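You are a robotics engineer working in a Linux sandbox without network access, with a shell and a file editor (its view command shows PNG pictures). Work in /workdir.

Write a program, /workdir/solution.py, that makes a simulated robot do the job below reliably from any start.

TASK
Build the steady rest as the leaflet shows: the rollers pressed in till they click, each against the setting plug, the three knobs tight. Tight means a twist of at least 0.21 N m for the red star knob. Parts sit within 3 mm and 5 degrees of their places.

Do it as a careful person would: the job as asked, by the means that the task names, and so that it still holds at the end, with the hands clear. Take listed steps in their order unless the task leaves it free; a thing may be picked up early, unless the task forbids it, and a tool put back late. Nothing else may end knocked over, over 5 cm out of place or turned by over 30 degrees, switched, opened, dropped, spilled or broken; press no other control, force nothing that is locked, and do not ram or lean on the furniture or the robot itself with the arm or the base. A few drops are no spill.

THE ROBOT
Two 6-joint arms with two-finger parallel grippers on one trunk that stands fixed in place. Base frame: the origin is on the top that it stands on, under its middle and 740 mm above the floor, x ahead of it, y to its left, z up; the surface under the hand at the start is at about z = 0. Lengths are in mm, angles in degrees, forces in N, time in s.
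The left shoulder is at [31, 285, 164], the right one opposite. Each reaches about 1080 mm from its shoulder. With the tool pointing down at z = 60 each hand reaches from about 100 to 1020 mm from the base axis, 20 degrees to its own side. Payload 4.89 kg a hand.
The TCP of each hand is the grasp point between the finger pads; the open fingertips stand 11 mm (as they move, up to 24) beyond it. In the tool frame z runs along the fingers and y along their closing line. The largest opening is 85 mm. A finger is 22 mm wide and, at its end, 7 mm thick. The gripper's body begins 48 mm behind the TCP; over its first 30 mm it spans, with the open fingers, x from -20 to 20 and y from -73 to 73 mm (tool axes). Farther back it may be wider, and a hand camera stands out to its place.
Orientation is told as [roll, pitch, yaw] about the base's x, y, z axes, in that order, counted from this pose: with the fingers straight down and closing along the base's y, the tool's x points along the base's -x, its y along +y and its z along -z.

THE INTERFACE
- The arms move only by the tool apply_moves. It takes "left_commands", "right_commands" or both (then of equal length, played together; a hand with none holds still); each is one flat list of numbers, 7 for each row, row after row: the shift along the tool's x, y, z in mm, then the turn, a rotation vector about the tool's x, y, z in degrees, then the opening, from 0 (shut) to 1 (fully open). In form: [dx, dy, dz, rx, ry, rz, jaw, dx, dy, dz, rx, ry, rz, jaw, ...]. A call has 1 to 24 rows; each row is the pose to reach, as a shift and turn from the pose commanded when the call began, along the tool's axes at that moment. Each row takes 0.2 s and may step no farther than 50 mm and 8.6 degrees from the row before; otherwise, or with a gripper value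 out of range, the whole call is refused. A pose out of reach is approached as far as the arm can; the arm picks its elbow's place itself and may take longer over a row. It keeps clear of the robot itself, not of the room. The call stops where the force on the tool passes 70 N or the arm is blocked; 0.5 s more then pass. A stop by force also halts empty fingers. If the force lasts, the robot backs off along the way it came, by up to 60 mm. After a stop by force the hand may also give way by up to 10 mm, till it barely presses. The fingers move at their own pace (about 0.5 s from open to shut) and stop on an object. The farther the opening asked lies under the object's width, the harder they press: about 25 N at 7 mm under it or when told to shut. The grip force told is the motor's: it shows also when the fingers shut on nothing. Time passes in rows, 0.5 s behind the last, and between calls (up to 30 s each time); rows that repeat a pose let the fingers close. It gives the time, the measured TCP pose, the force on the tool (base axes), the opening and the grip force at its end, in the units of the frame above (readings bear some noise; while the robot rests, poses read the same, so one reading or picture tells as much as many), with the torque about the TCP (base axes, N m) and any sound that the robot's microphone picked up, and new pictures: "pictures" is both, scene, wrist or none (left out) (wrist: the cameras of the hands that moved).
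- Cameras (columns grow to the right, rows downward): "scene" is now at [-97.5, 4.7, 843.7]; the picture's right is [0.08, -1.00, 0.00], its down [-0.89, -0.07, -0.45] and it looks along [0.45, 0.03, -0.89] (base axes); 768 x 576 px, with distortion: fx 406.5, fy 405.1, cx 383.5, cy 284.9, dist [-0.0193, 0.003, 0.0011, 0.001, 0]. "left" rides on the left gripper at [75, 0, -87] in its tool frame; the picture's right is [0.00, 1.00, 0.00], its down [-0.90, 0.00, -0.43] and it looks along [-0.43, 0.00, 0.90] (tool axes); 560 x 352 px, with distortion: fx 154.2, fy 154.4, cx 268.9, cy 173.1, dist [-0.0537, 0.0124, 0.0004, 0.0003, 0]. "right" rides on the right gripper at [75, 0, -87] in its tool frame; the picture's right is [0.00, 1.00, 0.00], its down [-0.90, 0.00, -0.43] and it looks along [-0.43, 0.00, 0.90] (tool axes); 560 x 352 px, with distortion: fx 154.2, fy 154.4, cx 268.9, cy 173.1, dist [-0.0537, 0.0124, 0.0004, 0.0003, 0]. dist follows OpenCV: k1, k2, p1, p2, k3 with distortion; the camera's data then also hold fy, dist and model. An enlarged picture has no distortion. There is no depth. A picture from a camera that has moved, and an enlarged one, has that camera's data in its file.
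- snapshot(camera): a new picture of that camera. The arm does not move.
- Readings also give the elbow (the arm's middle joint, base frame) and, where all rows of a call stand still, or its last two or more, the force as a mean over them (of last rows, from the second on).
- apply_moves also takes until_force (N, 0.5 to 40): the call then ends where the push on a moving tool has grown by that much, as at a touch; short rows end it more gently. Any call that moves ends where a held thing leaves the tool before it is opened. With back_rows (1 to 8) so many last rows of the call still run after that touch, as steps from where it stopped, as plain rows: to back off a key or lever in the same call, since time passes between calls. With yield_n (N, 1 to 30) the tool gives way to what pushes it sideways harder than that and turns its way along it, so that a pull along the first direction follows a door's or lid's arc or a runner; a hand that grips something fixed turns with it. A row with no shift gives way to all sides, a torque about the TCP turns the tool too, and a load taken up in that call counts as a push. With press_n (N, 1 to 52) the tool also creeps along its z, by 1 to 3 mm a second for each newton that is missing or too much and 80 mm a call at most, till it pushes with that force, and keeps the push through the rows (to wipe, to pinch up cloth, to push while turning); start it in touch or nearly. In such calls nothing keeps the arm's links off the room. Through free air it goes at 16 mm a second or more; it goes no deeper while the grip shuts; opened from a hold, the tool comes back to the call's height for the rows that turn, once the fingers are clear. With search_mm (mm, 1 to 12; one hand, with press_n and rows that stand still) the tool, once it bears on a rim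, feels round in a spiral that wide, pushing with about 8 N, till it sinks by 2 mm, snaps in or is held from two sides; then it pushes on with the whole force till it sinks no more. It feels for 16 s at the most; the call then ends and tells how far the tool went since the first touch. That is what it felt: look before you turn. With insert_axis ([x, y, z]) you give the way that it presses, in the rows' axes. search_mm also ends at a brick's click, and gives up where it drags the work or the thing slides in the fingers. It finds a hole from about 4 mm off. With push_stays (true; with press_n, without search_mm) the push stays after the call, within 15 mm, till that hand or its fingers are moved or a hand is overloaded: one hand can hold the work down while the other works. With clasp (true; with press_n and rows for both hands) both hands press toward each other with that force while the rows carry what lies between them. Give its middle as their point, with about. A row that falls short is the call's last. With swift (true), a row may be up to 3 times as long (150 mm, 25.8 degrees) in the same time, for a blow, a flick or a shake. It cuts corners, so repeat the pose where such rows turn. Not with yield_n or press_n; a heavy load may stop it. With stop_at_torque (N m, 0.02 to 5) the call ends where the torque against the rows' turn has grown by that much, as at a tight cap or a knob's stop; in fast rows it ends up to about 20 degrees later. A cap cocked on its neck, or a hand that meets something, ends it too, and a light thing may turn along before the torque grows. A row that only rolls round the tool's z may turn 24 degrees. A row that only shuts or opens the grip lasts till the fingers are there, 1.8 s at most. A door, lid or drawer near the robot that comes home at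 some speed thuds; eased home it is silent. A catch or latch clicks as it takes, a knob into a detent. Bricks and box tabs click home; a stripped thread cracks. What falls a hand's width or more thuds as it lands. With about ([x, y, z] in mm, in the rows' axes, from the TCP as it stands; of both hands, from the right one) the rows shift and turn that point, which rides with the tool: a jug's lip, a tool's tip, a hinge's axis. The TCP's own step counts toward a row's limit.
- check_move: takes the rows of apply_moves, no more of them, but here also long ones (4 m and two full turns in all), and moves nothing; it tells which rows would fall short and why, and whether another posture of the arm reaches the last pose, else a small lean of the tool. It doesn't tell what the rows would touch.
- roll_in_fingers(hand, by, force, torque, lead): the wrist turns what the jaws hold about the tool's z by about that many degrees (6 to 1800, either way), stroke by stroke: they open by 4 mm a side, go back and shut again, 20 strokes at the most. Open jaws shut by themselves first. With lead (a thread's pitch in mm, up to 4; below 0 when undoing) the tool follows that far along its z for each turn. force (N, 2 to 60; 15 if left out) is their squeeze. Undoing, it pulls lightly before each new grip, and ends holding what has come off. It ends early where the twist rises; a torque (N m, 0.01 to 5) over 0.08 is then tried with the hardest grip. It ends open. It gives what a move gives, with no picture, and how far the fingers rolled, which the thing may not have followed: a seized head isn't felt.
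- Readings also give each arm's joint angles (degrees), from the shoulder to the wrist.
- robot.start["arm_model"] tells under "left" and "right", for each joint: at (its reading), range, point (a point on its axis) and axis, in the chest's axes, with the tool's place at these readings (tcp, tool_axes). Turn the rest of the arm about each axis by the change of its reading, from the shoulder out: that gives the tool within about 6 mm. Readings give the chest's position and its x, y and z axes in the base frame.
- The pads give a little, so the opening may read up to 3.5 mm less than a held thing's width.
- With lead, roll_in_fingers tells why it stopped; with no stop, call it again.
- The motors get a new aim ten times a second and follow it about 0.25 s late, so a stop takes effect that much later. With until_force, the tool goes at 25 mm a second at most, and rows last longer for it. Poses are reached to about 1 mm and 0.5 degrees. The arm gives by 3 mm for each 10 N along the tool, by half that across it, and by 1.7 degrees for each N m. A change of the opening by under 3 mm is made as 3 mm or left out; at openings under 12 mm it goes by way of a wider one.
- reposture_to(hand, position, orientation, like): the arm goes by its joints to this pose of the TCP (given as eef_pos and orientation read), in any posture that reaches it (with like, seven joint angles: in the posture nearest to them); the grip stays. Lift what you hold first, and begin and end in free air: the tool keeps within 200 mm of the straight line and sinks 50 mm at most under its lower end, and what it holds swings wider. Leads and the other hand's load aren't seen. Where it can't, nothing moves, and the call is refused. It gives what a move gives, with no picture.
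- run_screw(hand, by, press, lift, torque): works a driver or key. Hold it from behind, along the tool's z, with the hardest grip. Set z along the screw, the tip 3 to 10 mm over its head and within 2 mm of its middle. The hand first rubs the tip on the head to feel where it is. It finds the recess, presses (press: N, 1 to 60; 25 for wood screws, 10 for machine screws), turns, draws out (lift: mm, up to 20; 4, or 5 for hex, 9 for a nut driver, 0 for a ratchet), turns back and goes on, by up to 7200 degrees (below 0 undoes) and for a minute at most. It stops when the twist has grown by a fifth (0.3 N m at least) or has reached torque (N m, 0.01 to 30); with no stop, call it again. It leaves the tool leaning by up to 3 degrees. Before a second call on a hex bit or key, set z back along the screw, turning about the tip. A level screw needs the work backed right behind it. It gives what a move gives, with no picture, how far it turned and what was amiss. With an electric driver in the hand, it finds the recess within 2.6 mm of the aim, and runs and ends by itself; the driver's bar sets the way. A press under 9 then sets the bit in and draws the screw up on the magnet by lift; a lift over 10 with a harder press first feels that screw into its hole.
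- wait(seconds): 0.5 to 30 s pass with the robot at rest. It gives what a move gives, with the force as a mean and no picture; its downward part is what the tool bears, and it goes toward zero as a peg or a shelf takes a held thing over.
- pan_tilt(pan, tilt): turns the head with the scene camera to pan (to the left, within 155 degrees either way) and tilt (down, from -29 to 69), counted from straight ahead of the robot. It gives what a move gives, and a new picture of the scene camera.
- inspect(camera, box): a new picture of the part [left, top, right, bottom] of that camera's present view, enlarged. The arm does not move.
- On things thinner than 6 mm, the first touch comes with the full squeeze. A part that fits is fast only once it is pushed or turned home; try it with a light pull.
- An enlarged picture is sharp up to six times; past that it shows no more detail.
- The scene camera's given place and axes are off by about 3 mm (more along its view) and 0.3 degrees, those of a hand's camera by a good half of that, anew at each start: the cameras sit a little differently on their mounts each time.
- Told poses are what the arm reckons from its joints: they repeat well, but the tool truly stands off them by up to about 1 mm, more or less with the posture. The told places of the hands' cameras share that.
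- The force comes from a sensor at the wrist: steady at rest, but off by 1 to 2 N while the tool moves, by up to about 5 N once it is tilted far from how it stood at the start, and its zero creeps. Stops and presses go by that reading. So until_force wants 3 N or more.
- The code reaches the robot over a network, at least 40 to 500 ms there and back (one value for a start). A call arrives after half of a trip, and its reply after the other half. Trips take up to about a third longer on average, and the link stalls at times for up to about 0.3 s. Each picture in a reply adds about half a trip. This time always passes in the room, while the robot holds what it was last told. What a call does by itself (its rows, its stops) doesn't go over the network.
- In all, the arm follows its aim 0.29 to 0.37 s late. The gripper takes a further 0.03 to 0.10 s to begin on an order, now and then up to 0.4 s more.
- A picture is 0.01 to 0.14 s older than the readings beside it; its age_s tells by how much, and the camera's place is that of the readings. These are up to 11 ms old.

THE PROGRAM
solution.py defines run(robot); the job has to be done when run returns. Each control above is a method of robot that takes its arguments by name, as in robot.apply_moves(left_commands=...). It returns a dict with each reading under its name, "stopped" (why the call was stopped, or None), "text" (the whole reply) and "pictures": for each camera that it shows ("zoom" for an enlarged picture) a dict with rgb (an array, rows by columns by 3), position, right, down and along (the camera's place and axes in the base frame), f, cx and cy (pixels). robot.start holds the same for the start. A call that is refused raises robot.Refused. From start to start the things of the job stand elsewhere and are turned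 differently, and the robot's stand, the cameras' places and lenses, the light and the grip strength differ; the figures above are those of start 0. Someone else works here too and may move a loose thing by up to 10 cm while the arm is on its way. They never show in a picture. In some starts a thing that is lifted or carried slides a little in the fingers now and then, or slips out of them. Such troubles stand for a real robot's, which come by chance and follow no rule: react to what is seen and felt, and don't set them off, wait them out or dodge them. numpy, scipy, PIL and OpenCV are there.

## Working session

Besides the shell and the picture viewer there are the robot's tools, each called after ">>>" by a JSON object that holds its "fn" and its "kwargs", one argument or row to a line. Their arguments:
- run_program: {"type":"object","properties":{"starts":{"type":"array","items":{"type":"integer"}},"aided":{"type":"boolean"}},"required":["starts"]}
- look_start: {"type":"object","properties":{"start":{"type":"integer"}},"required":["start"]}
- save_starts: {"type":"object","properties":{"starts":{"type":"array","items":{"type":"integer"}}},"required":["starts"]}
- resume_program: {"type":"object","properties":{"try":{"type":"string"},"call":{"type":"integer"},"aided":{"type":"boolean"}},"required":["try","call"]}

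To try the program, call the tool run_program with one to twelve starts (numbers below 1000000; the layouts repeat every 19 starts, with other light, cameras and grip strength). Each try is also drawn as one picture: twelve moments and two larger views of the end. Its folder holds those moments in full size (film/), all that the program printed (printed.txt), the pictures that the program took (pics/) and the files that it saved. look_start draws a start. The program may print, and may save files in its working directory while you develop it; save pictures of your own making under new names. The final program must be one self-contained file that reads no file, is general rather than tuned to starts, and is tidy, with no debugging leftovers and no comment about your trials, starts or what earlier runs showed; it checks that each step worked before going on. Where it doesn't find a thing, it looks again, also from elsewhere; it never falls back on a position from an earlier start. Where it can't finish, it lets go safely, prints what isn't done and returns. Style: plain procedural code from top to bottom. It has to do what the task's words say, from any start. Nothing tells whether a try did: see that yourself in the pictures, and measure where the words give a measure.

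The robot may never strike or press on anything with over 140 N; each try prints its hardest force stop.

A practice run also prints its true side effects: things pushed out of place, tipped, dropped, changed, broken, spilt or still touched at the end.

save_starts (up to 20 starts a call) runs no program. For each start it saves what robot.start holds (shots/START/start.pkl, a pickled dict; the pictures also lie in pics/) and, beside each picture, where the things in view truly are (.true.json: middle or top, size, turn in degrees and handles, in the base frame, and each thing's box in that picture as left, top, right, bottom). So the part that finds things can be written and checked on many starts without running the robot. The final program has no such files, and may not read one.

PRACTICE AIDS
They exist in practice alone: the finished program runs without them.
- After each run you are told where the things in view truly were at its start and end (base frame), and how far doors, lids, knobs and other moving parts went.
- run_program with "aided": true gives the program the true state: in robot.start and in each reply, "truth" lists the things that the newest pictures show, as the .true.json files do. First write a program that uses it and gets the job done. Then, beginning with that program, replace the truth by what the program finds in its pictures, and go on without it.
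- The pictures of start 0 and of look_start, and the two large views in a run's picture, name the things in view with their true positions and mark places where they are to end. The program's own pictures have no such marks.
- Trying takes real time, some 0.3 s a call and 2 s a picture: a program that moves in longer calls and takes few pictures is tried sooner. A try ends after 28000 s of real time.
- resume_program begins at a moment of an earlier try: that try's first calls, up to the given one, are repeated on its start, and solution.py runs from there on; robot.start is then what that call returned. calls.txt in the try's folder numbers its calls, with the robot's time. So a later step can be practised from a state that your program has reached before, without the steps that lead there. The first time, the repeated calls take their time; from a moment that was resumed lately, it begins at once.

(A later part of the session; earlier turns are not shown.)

View /workdir/view/end034.png

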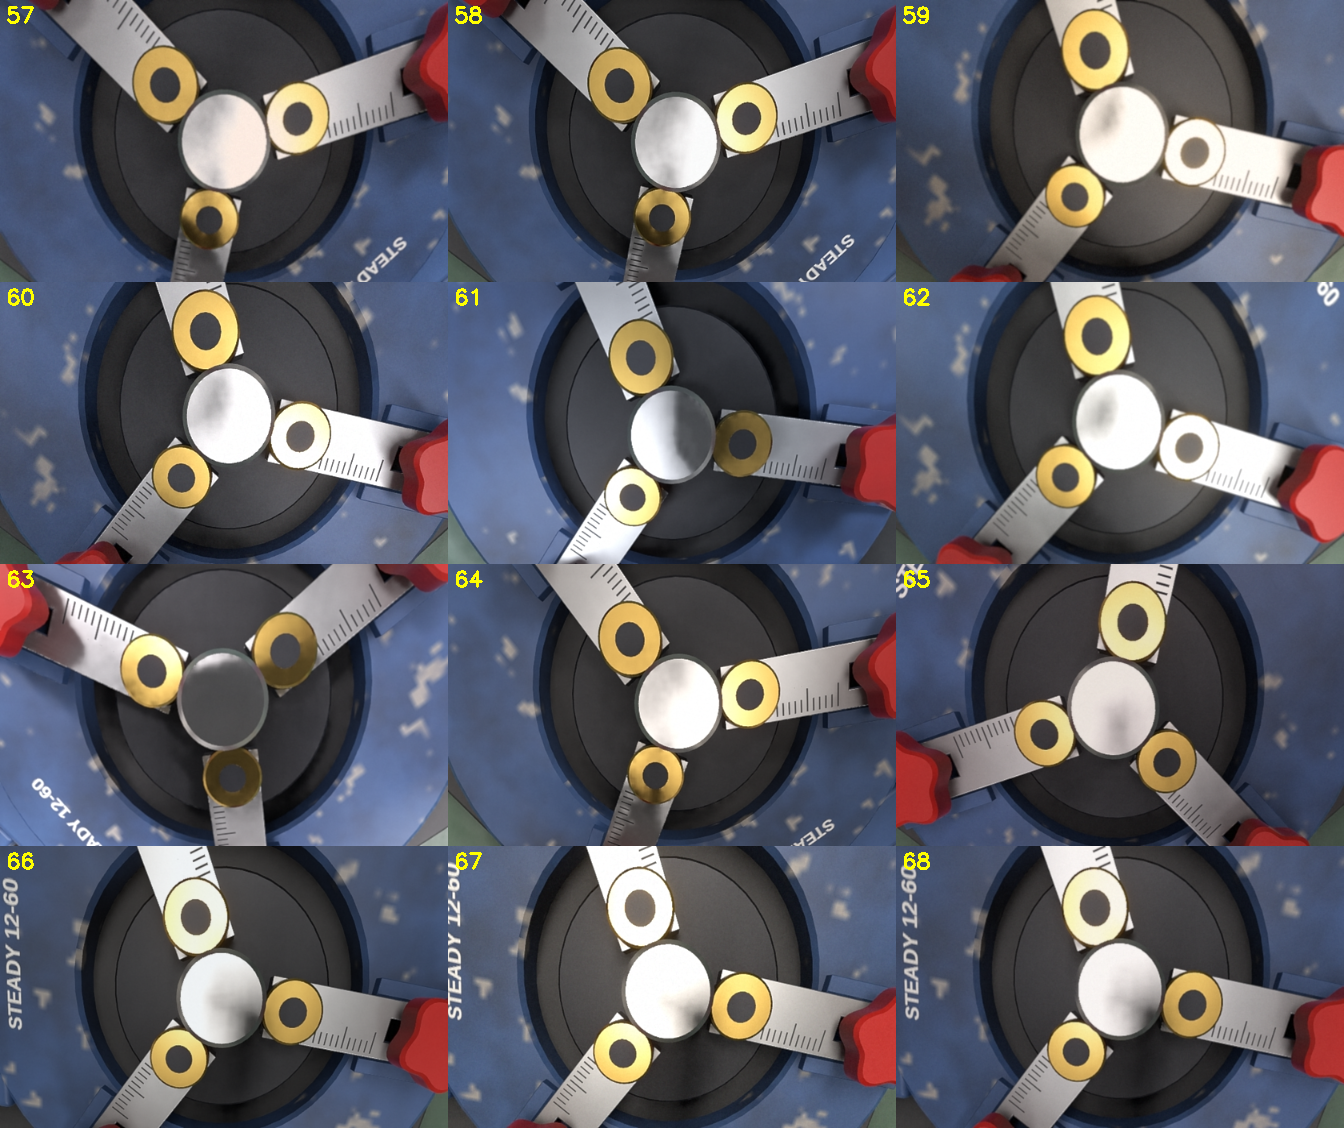

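>>> {"fn": "run_program", "kwargs": {
  "starts": [69,70,71,72,73,74,75,51,52,54,55,76]
}}

```text
start 69: the program ran to its end; ended at 939 s after 388 calls; force stops 0; side effects: none; picture: runs/035_start69/film.png
truly, at the start (base frame, mm): setting plug middle [323.0, -141.0, 26.0], turned -96.0 degrees; slotted arm middle [175.0, 143.0, 7.0], turned 159.0 degrees; slotted arm middle [465.0, 160.0, 7.0], turned -46.0 degrees; slotted arm middle [304.0, 159.0, 7.0], turned -152.0 degrees; bronze roller middle [444.0, -145.0, 12.0], turned 153.0 degrees; red star knob middle [375.0, -211.0, 12.0], turned -114.0 degrees; bronze roller middle [523.0, -196.0, 12.0], turned 81.0 degrees; red star knob middle [291.0, -228.0, 12.0], turned -11.0 degrees; bronze roller middle [450.0, -325.0, 16.0], turned -90.0 degrees; red star knob middle [354.0, -394.0, 12.0], turned -112.0 degrees; leaflet middle [658.0, 6.0, 133.0], turned -92.0 degrees
truly, at the end (base frame, mm): setting plug middle [360.0, -10.0, 44.0], turned -103.0 degrees; slotted arm middle [391.0, -64.0, 39.0], turned -60.0 degrees; slotted arm middle [298.0, -10.0, 39.0], turned -179.0 degrees; slotted arm middle [391.0, 43.0, 39.0], turned 60.0 degrees; bronze roller middle [373.0, 12.0, 47.0], turned 123.0 degrees; red star knob middle [400.0, 59.0, 58.0], turned -81.0 degrees; bronze roller middle [334.0, -9.0, 47.0], turned 80.0 degrees; red star knob middle [280.0, -10.0, 58.0], turned 20.0 degrees; bronze roller middle [373.0, -32.0, 47.0], turned 29.0 degrees; red star knob middle [400.0, -79.0, 58.0], turned 57.0 degrees
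The steady rest is built.

start 70: the program ran to its end; ended at 1083 s after 443 calls; force stops 0; side effects: none; picture: runs/035_start70/film.png
truly, at the start (base frame, mm): setting plug middle [253.0, -279.0, 26.0], turned 25.0 degrees; slotted arm middle [278.0, 177.0, 7.0], turned -102.0 degrees; slotted arm middle [387.0, 172.0, 7.0], turned 158.0 degrees; slotted arm middle [494.0, 236.0, 7.0], turned 14.0 degrees; bronze roller middle [518.0, -183.0, 12.0], turned -135.0 degrees; red star knob middle [191.0, -119.0, 12.0], turned 87.0 degrees; bronze roller middle [408.0, -275.0, 11.0], turned -91.0 degrees; red star knob middle [277.0, -167.0, 12.0], turned -87.0 degrees; bronze roller middle [542.0, -350.0, 12.0], turned 31.0 degrees; red star knob middle [381.0, -330.0, 12.0], turned -29.0 degrees; leaflet middle [659.0, -10.0, 133.0], turned -90.0 degrees; brass clamp collar middle [380.0, -710.0, 7.0], turned -90.0 degrees; centre cone middle [280.0, -710.0, 20.0], turned -90.0 degrees
truly, at the end (base frame, mm): setting plug middle [360.0, -10.0, 44.0], turned -15.0 degrees; slotted arm middle [298.0, -10.0, 39.0], turned -179.0 degrees; slotted arm middle [391.0, 44.0, 39.0], turned 60.0 degrees; slotted arm middle [391.0, -63.0, 39.0], turned -60.0 degrees; bronze roller middle [373.0, 12.0, 47.0], turned 164.0 degrees; red star knob middle [280.0, -10.0, 58.0], turned 99.0 degrees; bronze roller middle [334.0, -9.0, 47.0], turned -23.0 degrees; red star knob middle [400.0, 59.0, 58.0], turned -77.0 degrees; bronze roller middle [373.0, -32.0, 47.0], turned 151.0 degrees; red star knob middle [400.0, -79.0, 58.0], turned -10.0 degrees
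The steady rest is built.

start 71: the program ran to its end; ended at 1072 s after 444 calls; force stops 0; side effects: none; picture: runs/035_start71/film.png
truly, at the start (base frame, mm): setting plug middle [100.0, -39.0, 26.0], turned 32.0 degrees; slotted arm middle [153.0, 132.0, 7.0], turned 45.0 degrees; slotted arm middle [468.0, 313.0, 7.0], turned 90.0 degrees; slotted arm middle [231.0, 335.0, 7.0], turned -32.0 degrees; bronze roller middle [335.0, -97.0, 12.0], turned -54.0 degrees; red star knob middle [280.0, -67.0, 12.0], turned -29.0 degrees; bronze roller middle [415.0, -180.0, 12.0], turned 123.0 degrees; red star knob middle [256.0, -229.0, 12.0], turned 83.0 degrees; bronze roller middle [424.0, -273.0, 11.0], turned 160.0 degrees; red star knob middle [352.0, -213.0, 12.0], turned -45.0 degrees; leaflet middle [639.0, 174.0, 133.0], turned -88.0 degrees
truly, at the end (base frame, mm): setting plug middle [360.0, 90.0, 44.0], turned 18.0 degrees; slotted arm middle [391.0, 144.0, 39.0], turned 60.0 degrees; slotted arm middle [298.0, 90.0, 39.0], turned -180.0 degrees; slotted arm middle [391.0, 37.0, 39.0], turned -59.0 degrees; bronze roller middle [373.0, 112.0, 47.0], turned -39.0 degrees; red star knob middle [400.0, 159.0, 58.0], turned -79.0 degrees; bronze roller middle [334.0, 90.0, 47.0], turned 123.0 degrees; red star knob middle [400.0, 21.0, 58.0], turned 71.0 degrees; bronze roller middle [372.0, 68.0, 47.0], turned -10.0 degrees; red star knob middle [280.0, 90.0, 58.0], turned -10.0 degrees
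The steady rest is built.

start 72: the program ran to its end; ended at 1266 s after 533 calls; force stops 0; side effects: none; picture: runs/035_start72/film.png
truly, at the start (base frame, mm): setting plug middle [290.0, 12.0, 26.0], turned -42.0 degrees; slotted arm middle [173.0, 190.0, 7.0], turned -64.0 degrees; slotted arm middle [466.0, 384.0, 7.0], turned -53.0 degrees; bronze roller middle [507.0, -68.0, 12.0], turned 171.0 degrees; red star knob middle [384.0, -16.0, 12.0], turned -69.0 degrees; bronze roller middle [409.0, -80.0, 11.0], turned -90.0 degrees; red star knob middle [188.0, 1.0, 12.0], turned 105.0 degrees; bronze roller middle [441.0, -231.0, 12.0], turned 112.0 degrees; red star knob middle [326.0, -77.0, 12.0], turned -85.0 degrees; leaflet middle [667.0, 150.0, 133.0], turned -90.0 degrees; brass clamp collar middle [380.0, -510.0, 7.0], turned -90.0 degrees
truly, at the end (base frame, mm): setting plug middle [360.0, 190.0, 44.0], turned -64.0 degrees; slotted arm middle [391.0, 137.0, 39.0], turned -60.0 degrees; slotted arm middle [391.0, 244.0, 39.0], turned 60.0 degrees; slotted arm middle [298.0, 190.0, 39.0], turned -179.0 degrees; bronze roller middle [334.0, 191.0, 47.0], turned 142.0 degrees; red star knob middle [400.0, 259.0, 58.0], turned -68.0 degrees; bronze roller middle [372.0, 212.0, 47.0], turned -87.0 degrees; red star knob middle [280.0, 190.0, 58.0], turned 89.0 degrees; bronze roller middle [373.0, 168.0, 47.0], turned -128.0 degrees; red star knob middle [400.0, 121.0, 58.0], turned -102.0 degrees
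The steady rest is built.

start 73: the program ran to its end; ended at 1109 s after 409 calls; force stops 0; side effects: none; picture: runs/035_start73/film.png
truly, at the start (base frame, mm): setting plug middle [67.0, -113.0, 26.0], turned -69.0 degrees; slotted arm middle [135.0, 153.0, 7.0], turned -123.0 degrees; slotted arm middle [31.0, 223.0, 7.0], turned 18.0 degrees; slotted arm middle [248.0, 211.0, 7.0], turned -50.0 degrees; bronze roller middle [400.0, -152.0, 12.0], turned 174.0 degrees; red star knob middle [164.0, -220.0, 12.0], turned 1.0 degrees; bronze roller middle [288.0, -196.0, 12.0], turned 0.0 degrees; red star knob middle [221.0, -292.0, 12.0], turned -104.0 degrees; bronze roller middle [309.0, -301.0, 12.0], turned 47.0 degrees; red star knob middle [81.0, -281.0, 12.0], turned -121.0 degrees; leaflet middle [559.0, -10.0, 133.0], turned -90.0 degrees; brass clamp collar middle [280.0, -710.0, 7.0], turned -90.0 degrees; centre cone middle [180.0, -710.0, 20.0], turned -90.0 degrees; leaflet middle [549.0, -950.0, 133.0], turned -90.0 degrees
truly, at the end (base frame, mm): setting plug middle [260.0, -10.0, 44.0], turned -98.0 degrees; slotted arm middle [291.0, 44.0, 39.0], turned 60.0 degrees; slotted arm middle [291.0, -63.0, 39.0], turned -59.0 degrees; slotted arm middle [198.0, -10.0, 39.0], turned 180.0 degrees; bronze roller middle [234.0, -10.0, 47.0], turned 144.0 degrees; red star knob middle [300.0, 59.0, 58.0], turned -39.0 degrees; bronze roller middle [273.0, 12.0, 47.0], turned 30.0 degrees; red star knob middle [180.0, -10.0, 58.0], turned -94.0 degrees; bronze roller middle [272.0, -32.0, 47.0], turned 167.0 degrees; red star knob middle [300.0, -79.0, 58.0], turned -87.0 degrees
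The steady rest is built.

start 74: the program ran to its end; ended at 1381 s after 570 calls; force stops 0; side effects: none; picture: runs/035_start74/film.png
truly, at the start (base frame, mm): slotted arm middle [148.0, -13.0, 7.0], turned -151.0 degrees; slotted arm middle [112.0, 102.0, 7.0], turned -127.0 degrees; slotted arm middle [367.0, 214.0, 7.0], turned 131.0 degrees; bronze roller middle [537.0, -275.0, 12.0], turned 40.0 degrees; red star knob middle [257.0, -262.0, 12.0], turned 83.0 degrees; bronze roller middle [466.0, -271.0, 12.0], turned -93.0 degrees; red star knob middle [332.0, -275.0, 12.0], turned 44.0 degrees; bronze roller middle [378.0, -479.0, 12.0], turned 7.0 degrees; red star knob middle [327.0, -411.0, 12.0], turned 104.0 degrees; leaflet middle [561.0, -1.0, 133.0], turned -86.0 degrees; brass clamp collar middle [330.0, -760.0, 7.0], turned -90.0 degrees
truly, at the end (base frame, mm): setting plug middle [310.0, -60.0, 44.0], turned 95.0 degrees; slotted arm middle [341.0, -7.0, 39.0], turned 60.0 degrees; slotted arm middle [248.0, -60.0, 39.0], turned 179.0 degrees; slotted arm middle [341.0, -114.0, 39.0], turned -60.0 degrees; bronze roller middle [284.0, -60.0, 47.0], turned -20.0 degrees; red star knob middle [350.0, 9.0, 58.0], turned 104.0 degrees; bronze roller middle [323.0, -38.0, 47.0], turned -155.0 degrees; red star knob middle [230.0, -60.0, 58.0], turned 73.0 degrees; bronze roller middle [323.0, -83.0, 47.0], turned -53.0 degrees; red star knob middle [350.0, -129.0, 58.0], turned -167.0 degrees
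Setback: the plug slipped out of the fingers.
Setback: the arm slipped out of the fingers.
Setback: the roller slipped out of the fingers.
The steady rest is built.

start 75: the program ran to its end; ended at 1262 s after 516 calls; force stops 0; side effects: none; picture: runs/035_start75/film.png
truly, at the start (base frame, mm): setting plug middle [183.0, -141.0, 26.0], turned -23.0 degrees; slotted arm middle [80.0, 147.0, 7.0], turned -138.0 degrees; slotted arm middle [406.0, 257.0, 7.0], turned 111.0 degrees; slotted arm middle [366.0, 416.0, 7.0], turned -66.0 degrees; bronze roller middle [302.0, -17.0, 12.0], turned -92.0 degrees; red star knob middle [138.0, -26.0, 12.0], turned -90.0 degrees; bronze roller middle [271.0, -106.0, 12.0], turned 121.0 degrees; red star knob middle [94.0, 37.0, 12.0], turned 97.0 degrees; bronze roller middle [255.0, -176.0, 12.0], turned -46.0 degrees; red star knob middle [101.0, -154.0, 12.0], turned 55.0 degrees; leaflet middle [559.0, 140.0, 133.0], turned -90.0 degrees
truly, at the end (base frame, mm): setting plug middle [260.0, 140.0, 44.0], turned -10.0 degrees; slotted arm middle [291.0, 193.0, 39.0], turned 61.0 degrees; slotted arm middle [198.0, 140.0, 39.0], turned 179.0 degrees; slotted arm middle [291.0, 86.0, 39.0], turned -60.0 degrees; bronze roller middle [273.0, 162.0, 47.0], turned -137.0 degrees; red star knob middle [180.0, 140.0, 58.0], turned -92.0 degrees; bronze roller middle [234.0, 139.0, 47.0], turned -165.0 degrees; red star knob middle [300.0, 209.0, 58.0], turned 84.0 degrees; bronze roller middle [273.0, 118.0, 47.0], turned 124.0 degrees; red star knob middle [300.0, 71.0, 58.0], turned -151.0 degrees
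Setback: the roller slipped out of the fingers.
The steady rest is built.

start 51: the program ran to its end; ended at 1094 s after 443 calls; force stops 0; side effects: none; picture: runs/035_start51/film.png
truly, at the start (base frame, mm): setting plug middle [253.0, -279.0, 26.0], turned 25.0 degrees; slotted arm middle [278.0, 177.0, 7.0], turned -102.0 degrees; slotted arm middle [387.0, 172.0, 7.0], turned 158.0 degrees; slotted arm middle [494.0, 236.0, 7.0], turned 14.0 degrees; bronze roller middle [518.0, -183.0, 12.0], turned -135.0 degrees; red star knob middle [191.0, -119.0, 12.0], turned 87.0 degrees; bronze roller middle [408.0, -275.0, 11.0], turned -91.0 degrees; red star knob middle [277.0, -167.0, 12.0], turned -87.0 degrees; bronze roller middle [542.0, -350.0, 12.0], turned 31.0 degrees; red star knob middle [381.0, -330.0, 12.0], turned -29.0 degrees; leaflet middle [659.0, -10.0, 133.0], turned -90.0 degrees; brass clamp collar middle [380.0, -710.0, 7.0], turned -90.0 degrees; centre cone middle [280.0, -710.0, 20.0], turned -90.0 degrees
truly, at the end (base frame, mm): setting plug middle [360.0, -10.0, 44.0], turned -15.0 degrees; slotted arm middle [298.0, -10.0, 39.0], turned -179.0 degrees; slotted arm middle [391.0, 44.0, 39.0], turned 60.0 degrees; slotted arm middle [391.0, -63.0, 39.0], turned -60.0 degrees; bronze roller middle [373.0, 12.0, 47.0], turned 105.0 degrees; red star knob middle [280.0, -10.0, 58.0], turned 110.0 degrees; bronze roller middle [334.0, -9.0, 47.0], turned -22.0 degrees; red star knob middle [400.0, 59.0, 58.0], turned -77.0 degrees; bronze roller middle [373.0, -32.0, 47.0], turned 136.0 degrees; red star knob middle [400.0, -79.0, 58.0], turned -13.0 degrees
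The steady rest is built.

start 52: the program ran to its end; ended at 1150 s after 482 calls; force stops 0; side effects: none; picture: runs/035_start52/film.png
truly, at the start (base frame, mm): setting plug middle [100.0, -39.0, 26.0], turned 32.0 degrees; slotted arm middle [153.0, 132.0, 7.0], turned 45.0 degrees; slotted arm middle [468.0, 313.0, 7.0], turned 90.0 degrees; slotted arm middle [231.0, 335.0, 7.0], turned -32.0 degrees; bronze roller middle [335.0, -97.0, 12.0], turned -54.0 degrees; red star knob middle [280.0, -67.0, 12.0], turned -29.0 degrees; bronze roller middle [415.0, -180.0, 12.0], turned 123.0 degrees; red star knob middle [256.0, -229.0, 12.0], turned 83.0 degrees; bronze roller middle [424.0, -273.0, 11.0], turned 160.0 degrees; red star knob middle [352.0, -213.0, 12.0], turned -45.0 degrees; leaflet middle [639.0, 174.0, 133.0], turned -88.0 degrees
truly, at the end (base frame, mm): setting plug middle [360.0, 90.0, 44.0], turned 25.0 degrees; slotted arm middle [391.0, 143.0, 39.0], turned 60.0 degrees; slotted arm middle [298.0, 90.0, 39.0], turned -180.0 degrees; slotted arm middle [391.0, 36.0, 39.0], turned -59.0 degrees; bronze roller middle [373.0, 112.0, 47.0], turned -39.0 degrees; red star knob middle [400.0, 159.0, 58.0], turned -48.0 degrees; bronze roller middle [334.0, 90.0, 47.0], turned 123.0 degrees; red star knob middle [400.0, 21.0, 58.0], turned 76.0 degrees; bronze roller middle [373.0, 67.0, 47.0], turned -10.0 degrees; red star knob middle [280.0, 90.0, 58.0], turned -14.0 degrees
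Setback: the fingers missed the plug.
The steady rest is built.

start 54: the program ran to its end; ended at 1032 s after 401 calls; force stops 0; side effects: none; picture: runs/035_start54/film.png
truly, at the start (base frame, mm): setting plug middle [67.0, -113.0, 26.0], turned -69.0 degrees; slotted arm middle [135.0, 153.0, 7.0], turned -123.0 degrees; slotted arm middle [31.0, 223.0, 7.0], turned 18.0 degrees; slotted arm middle [248.0, 211.0, 7.0], turned -50.0 degrees; bronze roller middle [400.0, -152.0, 12.0], turned 174.0 degrees; red star knob middle [164.0, -220.0, 12.0], turned 1.0 degrees; bronze roller middle [288.0, -196.0, 12.0], turned 0.0 degrees; red star knob middle [221.0, -292.0, 12.0], turned -104.0 degrees; bronze roller middle [309.0, -301.0, 12.0], turned 47.0 degrees; red star knob middle [81.0, -281.0, 12.0], turned -121.0 degrees; leaflet middle [559.0, -10.0, 133.0], turned -90.0 degrees; brass clamp collar middle [280.0, -710.0, 7.0], turned -90.0 degrees; centre cone middle [180.0, -710.0, 20.0], turned -90.0 degrees
truly, at the end (base frame, mm): setting plug middle [260.0, -10.0, 44.0], turned -112.0 degrees; slotted arm middle [291.0, 43.0, 39.0], turned 60.0 degrees; slotted arm middle [291.0, -63.0, 39.0], turned -60.0 degrees; slotted arm middle [198.0, -10.0, 39.0], turned -179.0 degrees; bronze roller middle [234.0, -9.0, 47.0], turned -111.0 degrees; red star knob middle [300.0, 59.0, 58.0], turned -43.0 degrees; bronze roller middle [272.0, 12.0, 47.0], turned 44.0 degrees; red star knob middle [180.0, -10.0, 58.0], turned -176.0 degrees; bronze roller middle [273.0, -32.0, 47.0], turned 167.0 degrees; red star knob middle [300.0, -79.0, 58.0], turned -93.0 degrees
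The steady rest is built.

start 55: the program ran to its end; ended at 1178 s after 455 calls; force stops 0; side effects: none; picture: runs/035_start55/film.png
truly, at the start (base frame, mm): setting plug middle [218.0, -320.0, 26.0], turned 151.0 degrees; slotted arm middle [148.0, -13.0, 7.0], turned -151.0 degrees; slotted arm middle [112.0, 102.0, 7.0], turned -127.0 degrees; slotted arm middle [367.0, 214.0, 7.0], turned 131.0 degrees; bronze roller middle [536.0, -275.0, 12.0], turned 40.0 degrees; red star knob middle [257.0, -262.0, 12.0], turned 83.0 degrees; bronze roller middle [466.0, -271.0, 12.0], turned -93.0 degrees; red star knob middle [332.0, -275.0, 12.0], turned 44.0 degrees; bronze roller middle [378.0, -479.0, 12.0], turned 7.0 degrees; red star knob middle [327.0, -411.0, 12.0], turned 103.0 degrees; brass clamp collar middle [330.0, -760.0, 7.0], turned -90.0 degrees; centre cone middle [230.0, -760.0, 20.0], turned -90.0 degrees; leaflet middle [561.0, -1.0, 133.0], turned -86.0 degrees; leaflet middle [599.0, -1000.0, 133.0], turned -90.0 degrees
truly, at the end (base frame, mm): setting plug middle [310.0, -60.0, 44.0], turned 103.0 degrees; slotted arm middle [341.0, -7.0, 39.0], turned 61.0 degrees; slotted arm middle [248.0, -60.0, 39.0], turned -180.0 degrees; slotted arm middle [341.0, -113.0, 39.0], turned -61.0 degrees; bronze roller middle [284.0, -60.0, 47.0], turned -6.0 degrees; red star knob middle [230.0, -60.0, 58.0], turned -1.0 degrees; bronze roller middle [323.0, -38.0, 47.0], turned 133.0 degrees; red star knob middle [350.0, 9.0, 58.0], turned 62.0 degrees; bronze roller middle [323.0, -82.0, 47.0], turned 127.0 degrees; red star knob middle [350.0, -129.0, 58.0], turned -179.0 degrees
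Setback: the fingers missed the knob.
The steady rest is built.

start 76: the program ran to its end; ended at 1131 s after 406 calls; force stops 0; side effects: none; picture: runs/035_start76/film.png
truly, at the start (base frame, mm): setting plug middle [169.0, -140.0, 26.0], turned -123.0 degrees; slotted arm middle [155.0, -50.0, 7.0], turned -14.0 degrees; slotted arm middle [367.0, 312.0, 7.0], turned 82.0 degrees; slotted arm middle [336.0, 226.0, 7.0], turned -169.0 degrees; bronze roller middle [399.0, -158.0, 12.0], turned -180.0 degrees; red star knob middle [281.0, -125.0, 12.0], turned -56.0 degrees; bronze roller middle [608.0, -177.0, 12.0], turned 46.0 degrees; red star knob middle [324.0, -205.0, 12.0], turned 5.0 degrees; bronze roller middle [417.0, -247.0, 12.0], turned 69.0 degrees; red star knob middle [312.0, -258.0, 12.0], turned -140.0 degrees; leaflet middle [649.0, 111.0, 133.0], turned -87.0 degrees
truly, at the end (base frame, mm): setting plug middle [360.0, 40.0, 44.0], turned -126.0 degrees; slotted arm middle [298.0, 40.0, 39.0], turned -179.0 degrees; slotted arm middle [391.0, -13.0, 39.0], turned -61.0 degrees; slotted arm middle [391.0, 94.0, 39.0], turned 60.0 degrees; bronze roller middle [373.0, 63.0, 47.0], turned 91.0 degrees; red star knob middle [400.0, 109.0, 58.0], turned -42.0 degrees; bronze roller middle [374.0, 18.0, 47.0], turned 135.0 degrees; red star knob middle [280.0, 40.0, 58.0], turned 10.0 degrees; bronze roller middle [334.0, 41.0, 47.0], turned 69.0 degrees; red star knob middle [400.0, -29.0, 58.0], turned -145.0 degrees
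The steady rest is built.
```

```bash
cd /workdir; md5sum solution.py /tmp/final_034.py runs/035_start76/solution.py; python - <<'E'
import glob, cv2, numpy as np
ims=[]
for s in [69,70,71,72,73,74,75,51,52,54,55,76]:
    f=sorted(glob.glob(f'runs/035_start{s}/pics/*zoom*.png'), key=lambda p:int(p.split('/')[-1].split('_')[0]))[-1]
    im=cv2.resize(cv2.imread(f),(448,282)); cv2.putText(im,str(s),(6,22),0,0.7,(0,255,255),2); ims.append(im)
cv2.imwrite('view/end035.png',np.vstack([np.hstack(ims[i:i+3]) for i in range(0,12,3)]))
E
grep -h Setback runs/03[45]_start*/printed.txt | sort | uniq -c; echo tries with slips: $(grep -l slipped runs/03[45]_start*/printed.txt | wc -l); echo built: $(grep -l "is built" runs/03[45]_start*/printed.txt | wc -l); grep -h -i -E "torque|N m" runs/032_start*/log.txt | cut -c1-260 | head -6
```

```text
121146e6317e27681d98f2937a6b40e3  solution.py
121146e6317e27681d98f2937a6b40e3  /tmp/final_034.py
121146e6317e27681d98f2937a6b40e3  runs/035_start76/solution.py
      2 Setback: the arm slipped out of the fingers.
      1 Setback: the fingers came down on something by the arm.
      1 Setback: the fingers came down on something by the roller.
      2 Setback: the fingers missed the arm.
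      2 Setback: the fingers missed the knob.
      1 Setback: the fingers missed the plug.
      3 Setback: the knob slipped out of the fingers.
      1 Setback: the plug slipped out of the fingers.
      6 Setback: the roller slipped out of the fingers.
tries with slips: 6
built: 24
1013   ! None the twist at the wrist rose to the torque asked for [400.0, 258.7, 81.6]
1080   roll the twist at the wrist rose to the torque asked for [400.0, 258.7, 81.6] [0.0, -0.9, 0.3]
1195   ! None the twist at the wrist rose to the torque asked for [280.2, 189.5, 80.8]
1261   roll the twist at the wrist rose to the torque asked for [280.2, 189.5, 80.8] [0.4, -0.5, 0.2]
1375   ! None the twist at the wrist rose to the torque asked for [400.2, 120.6, 81.4]
1441   roll the twist at the wrist rose to the torque asked for [400.2, 120.6, 81.4] [-0.1, -1.5, 0.4]
```

View /workdir/view/end035.png

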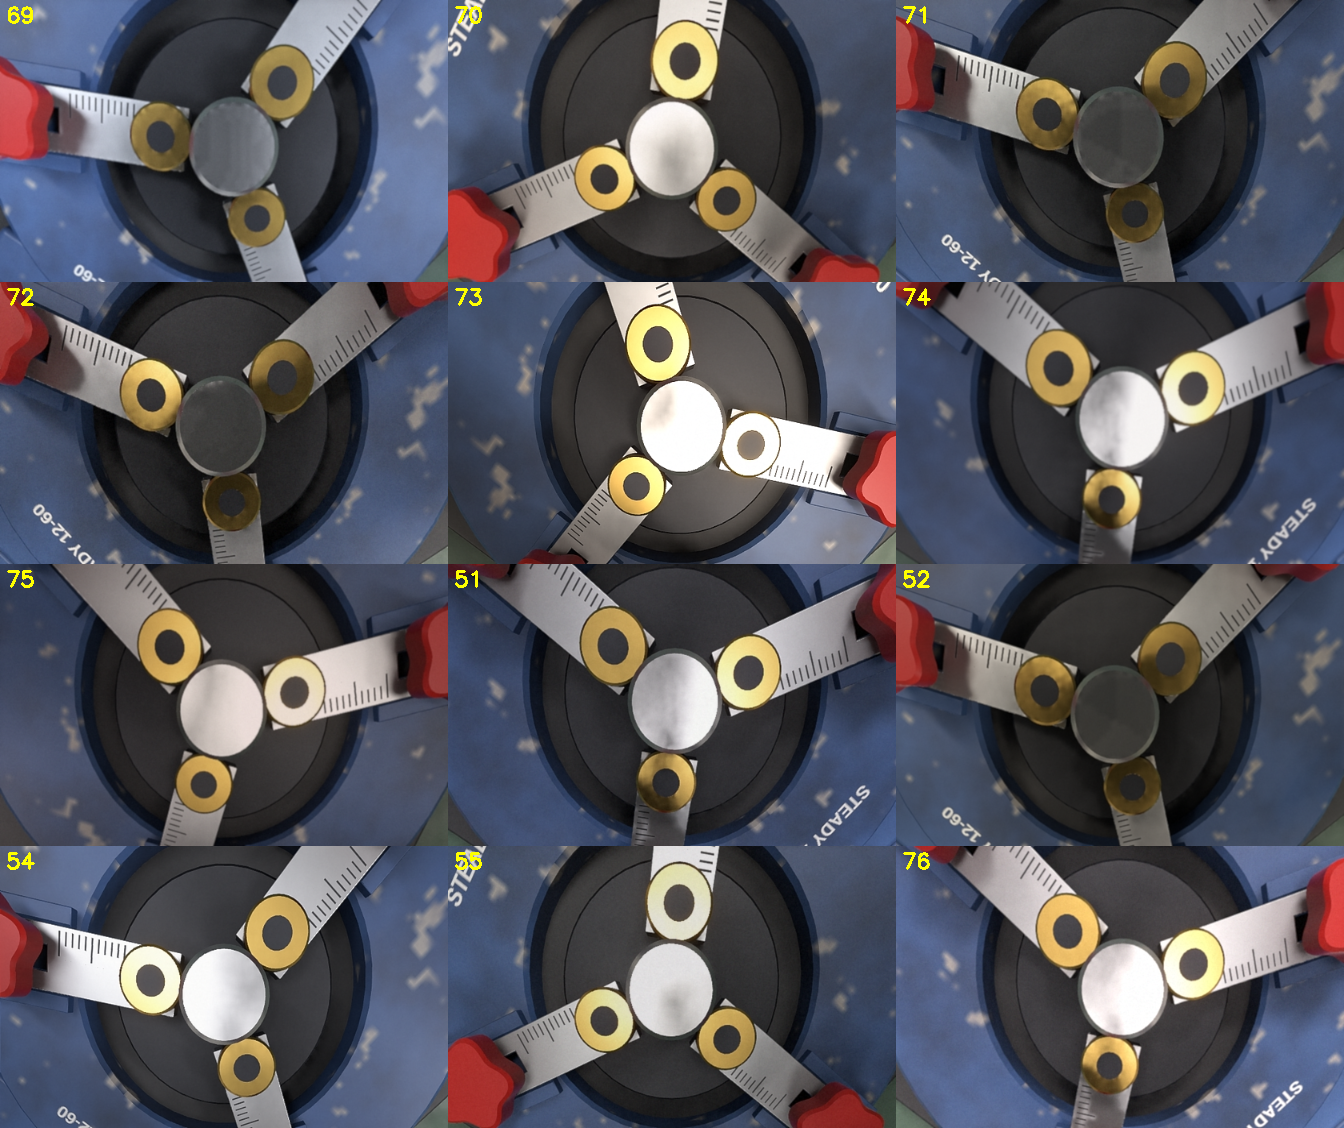

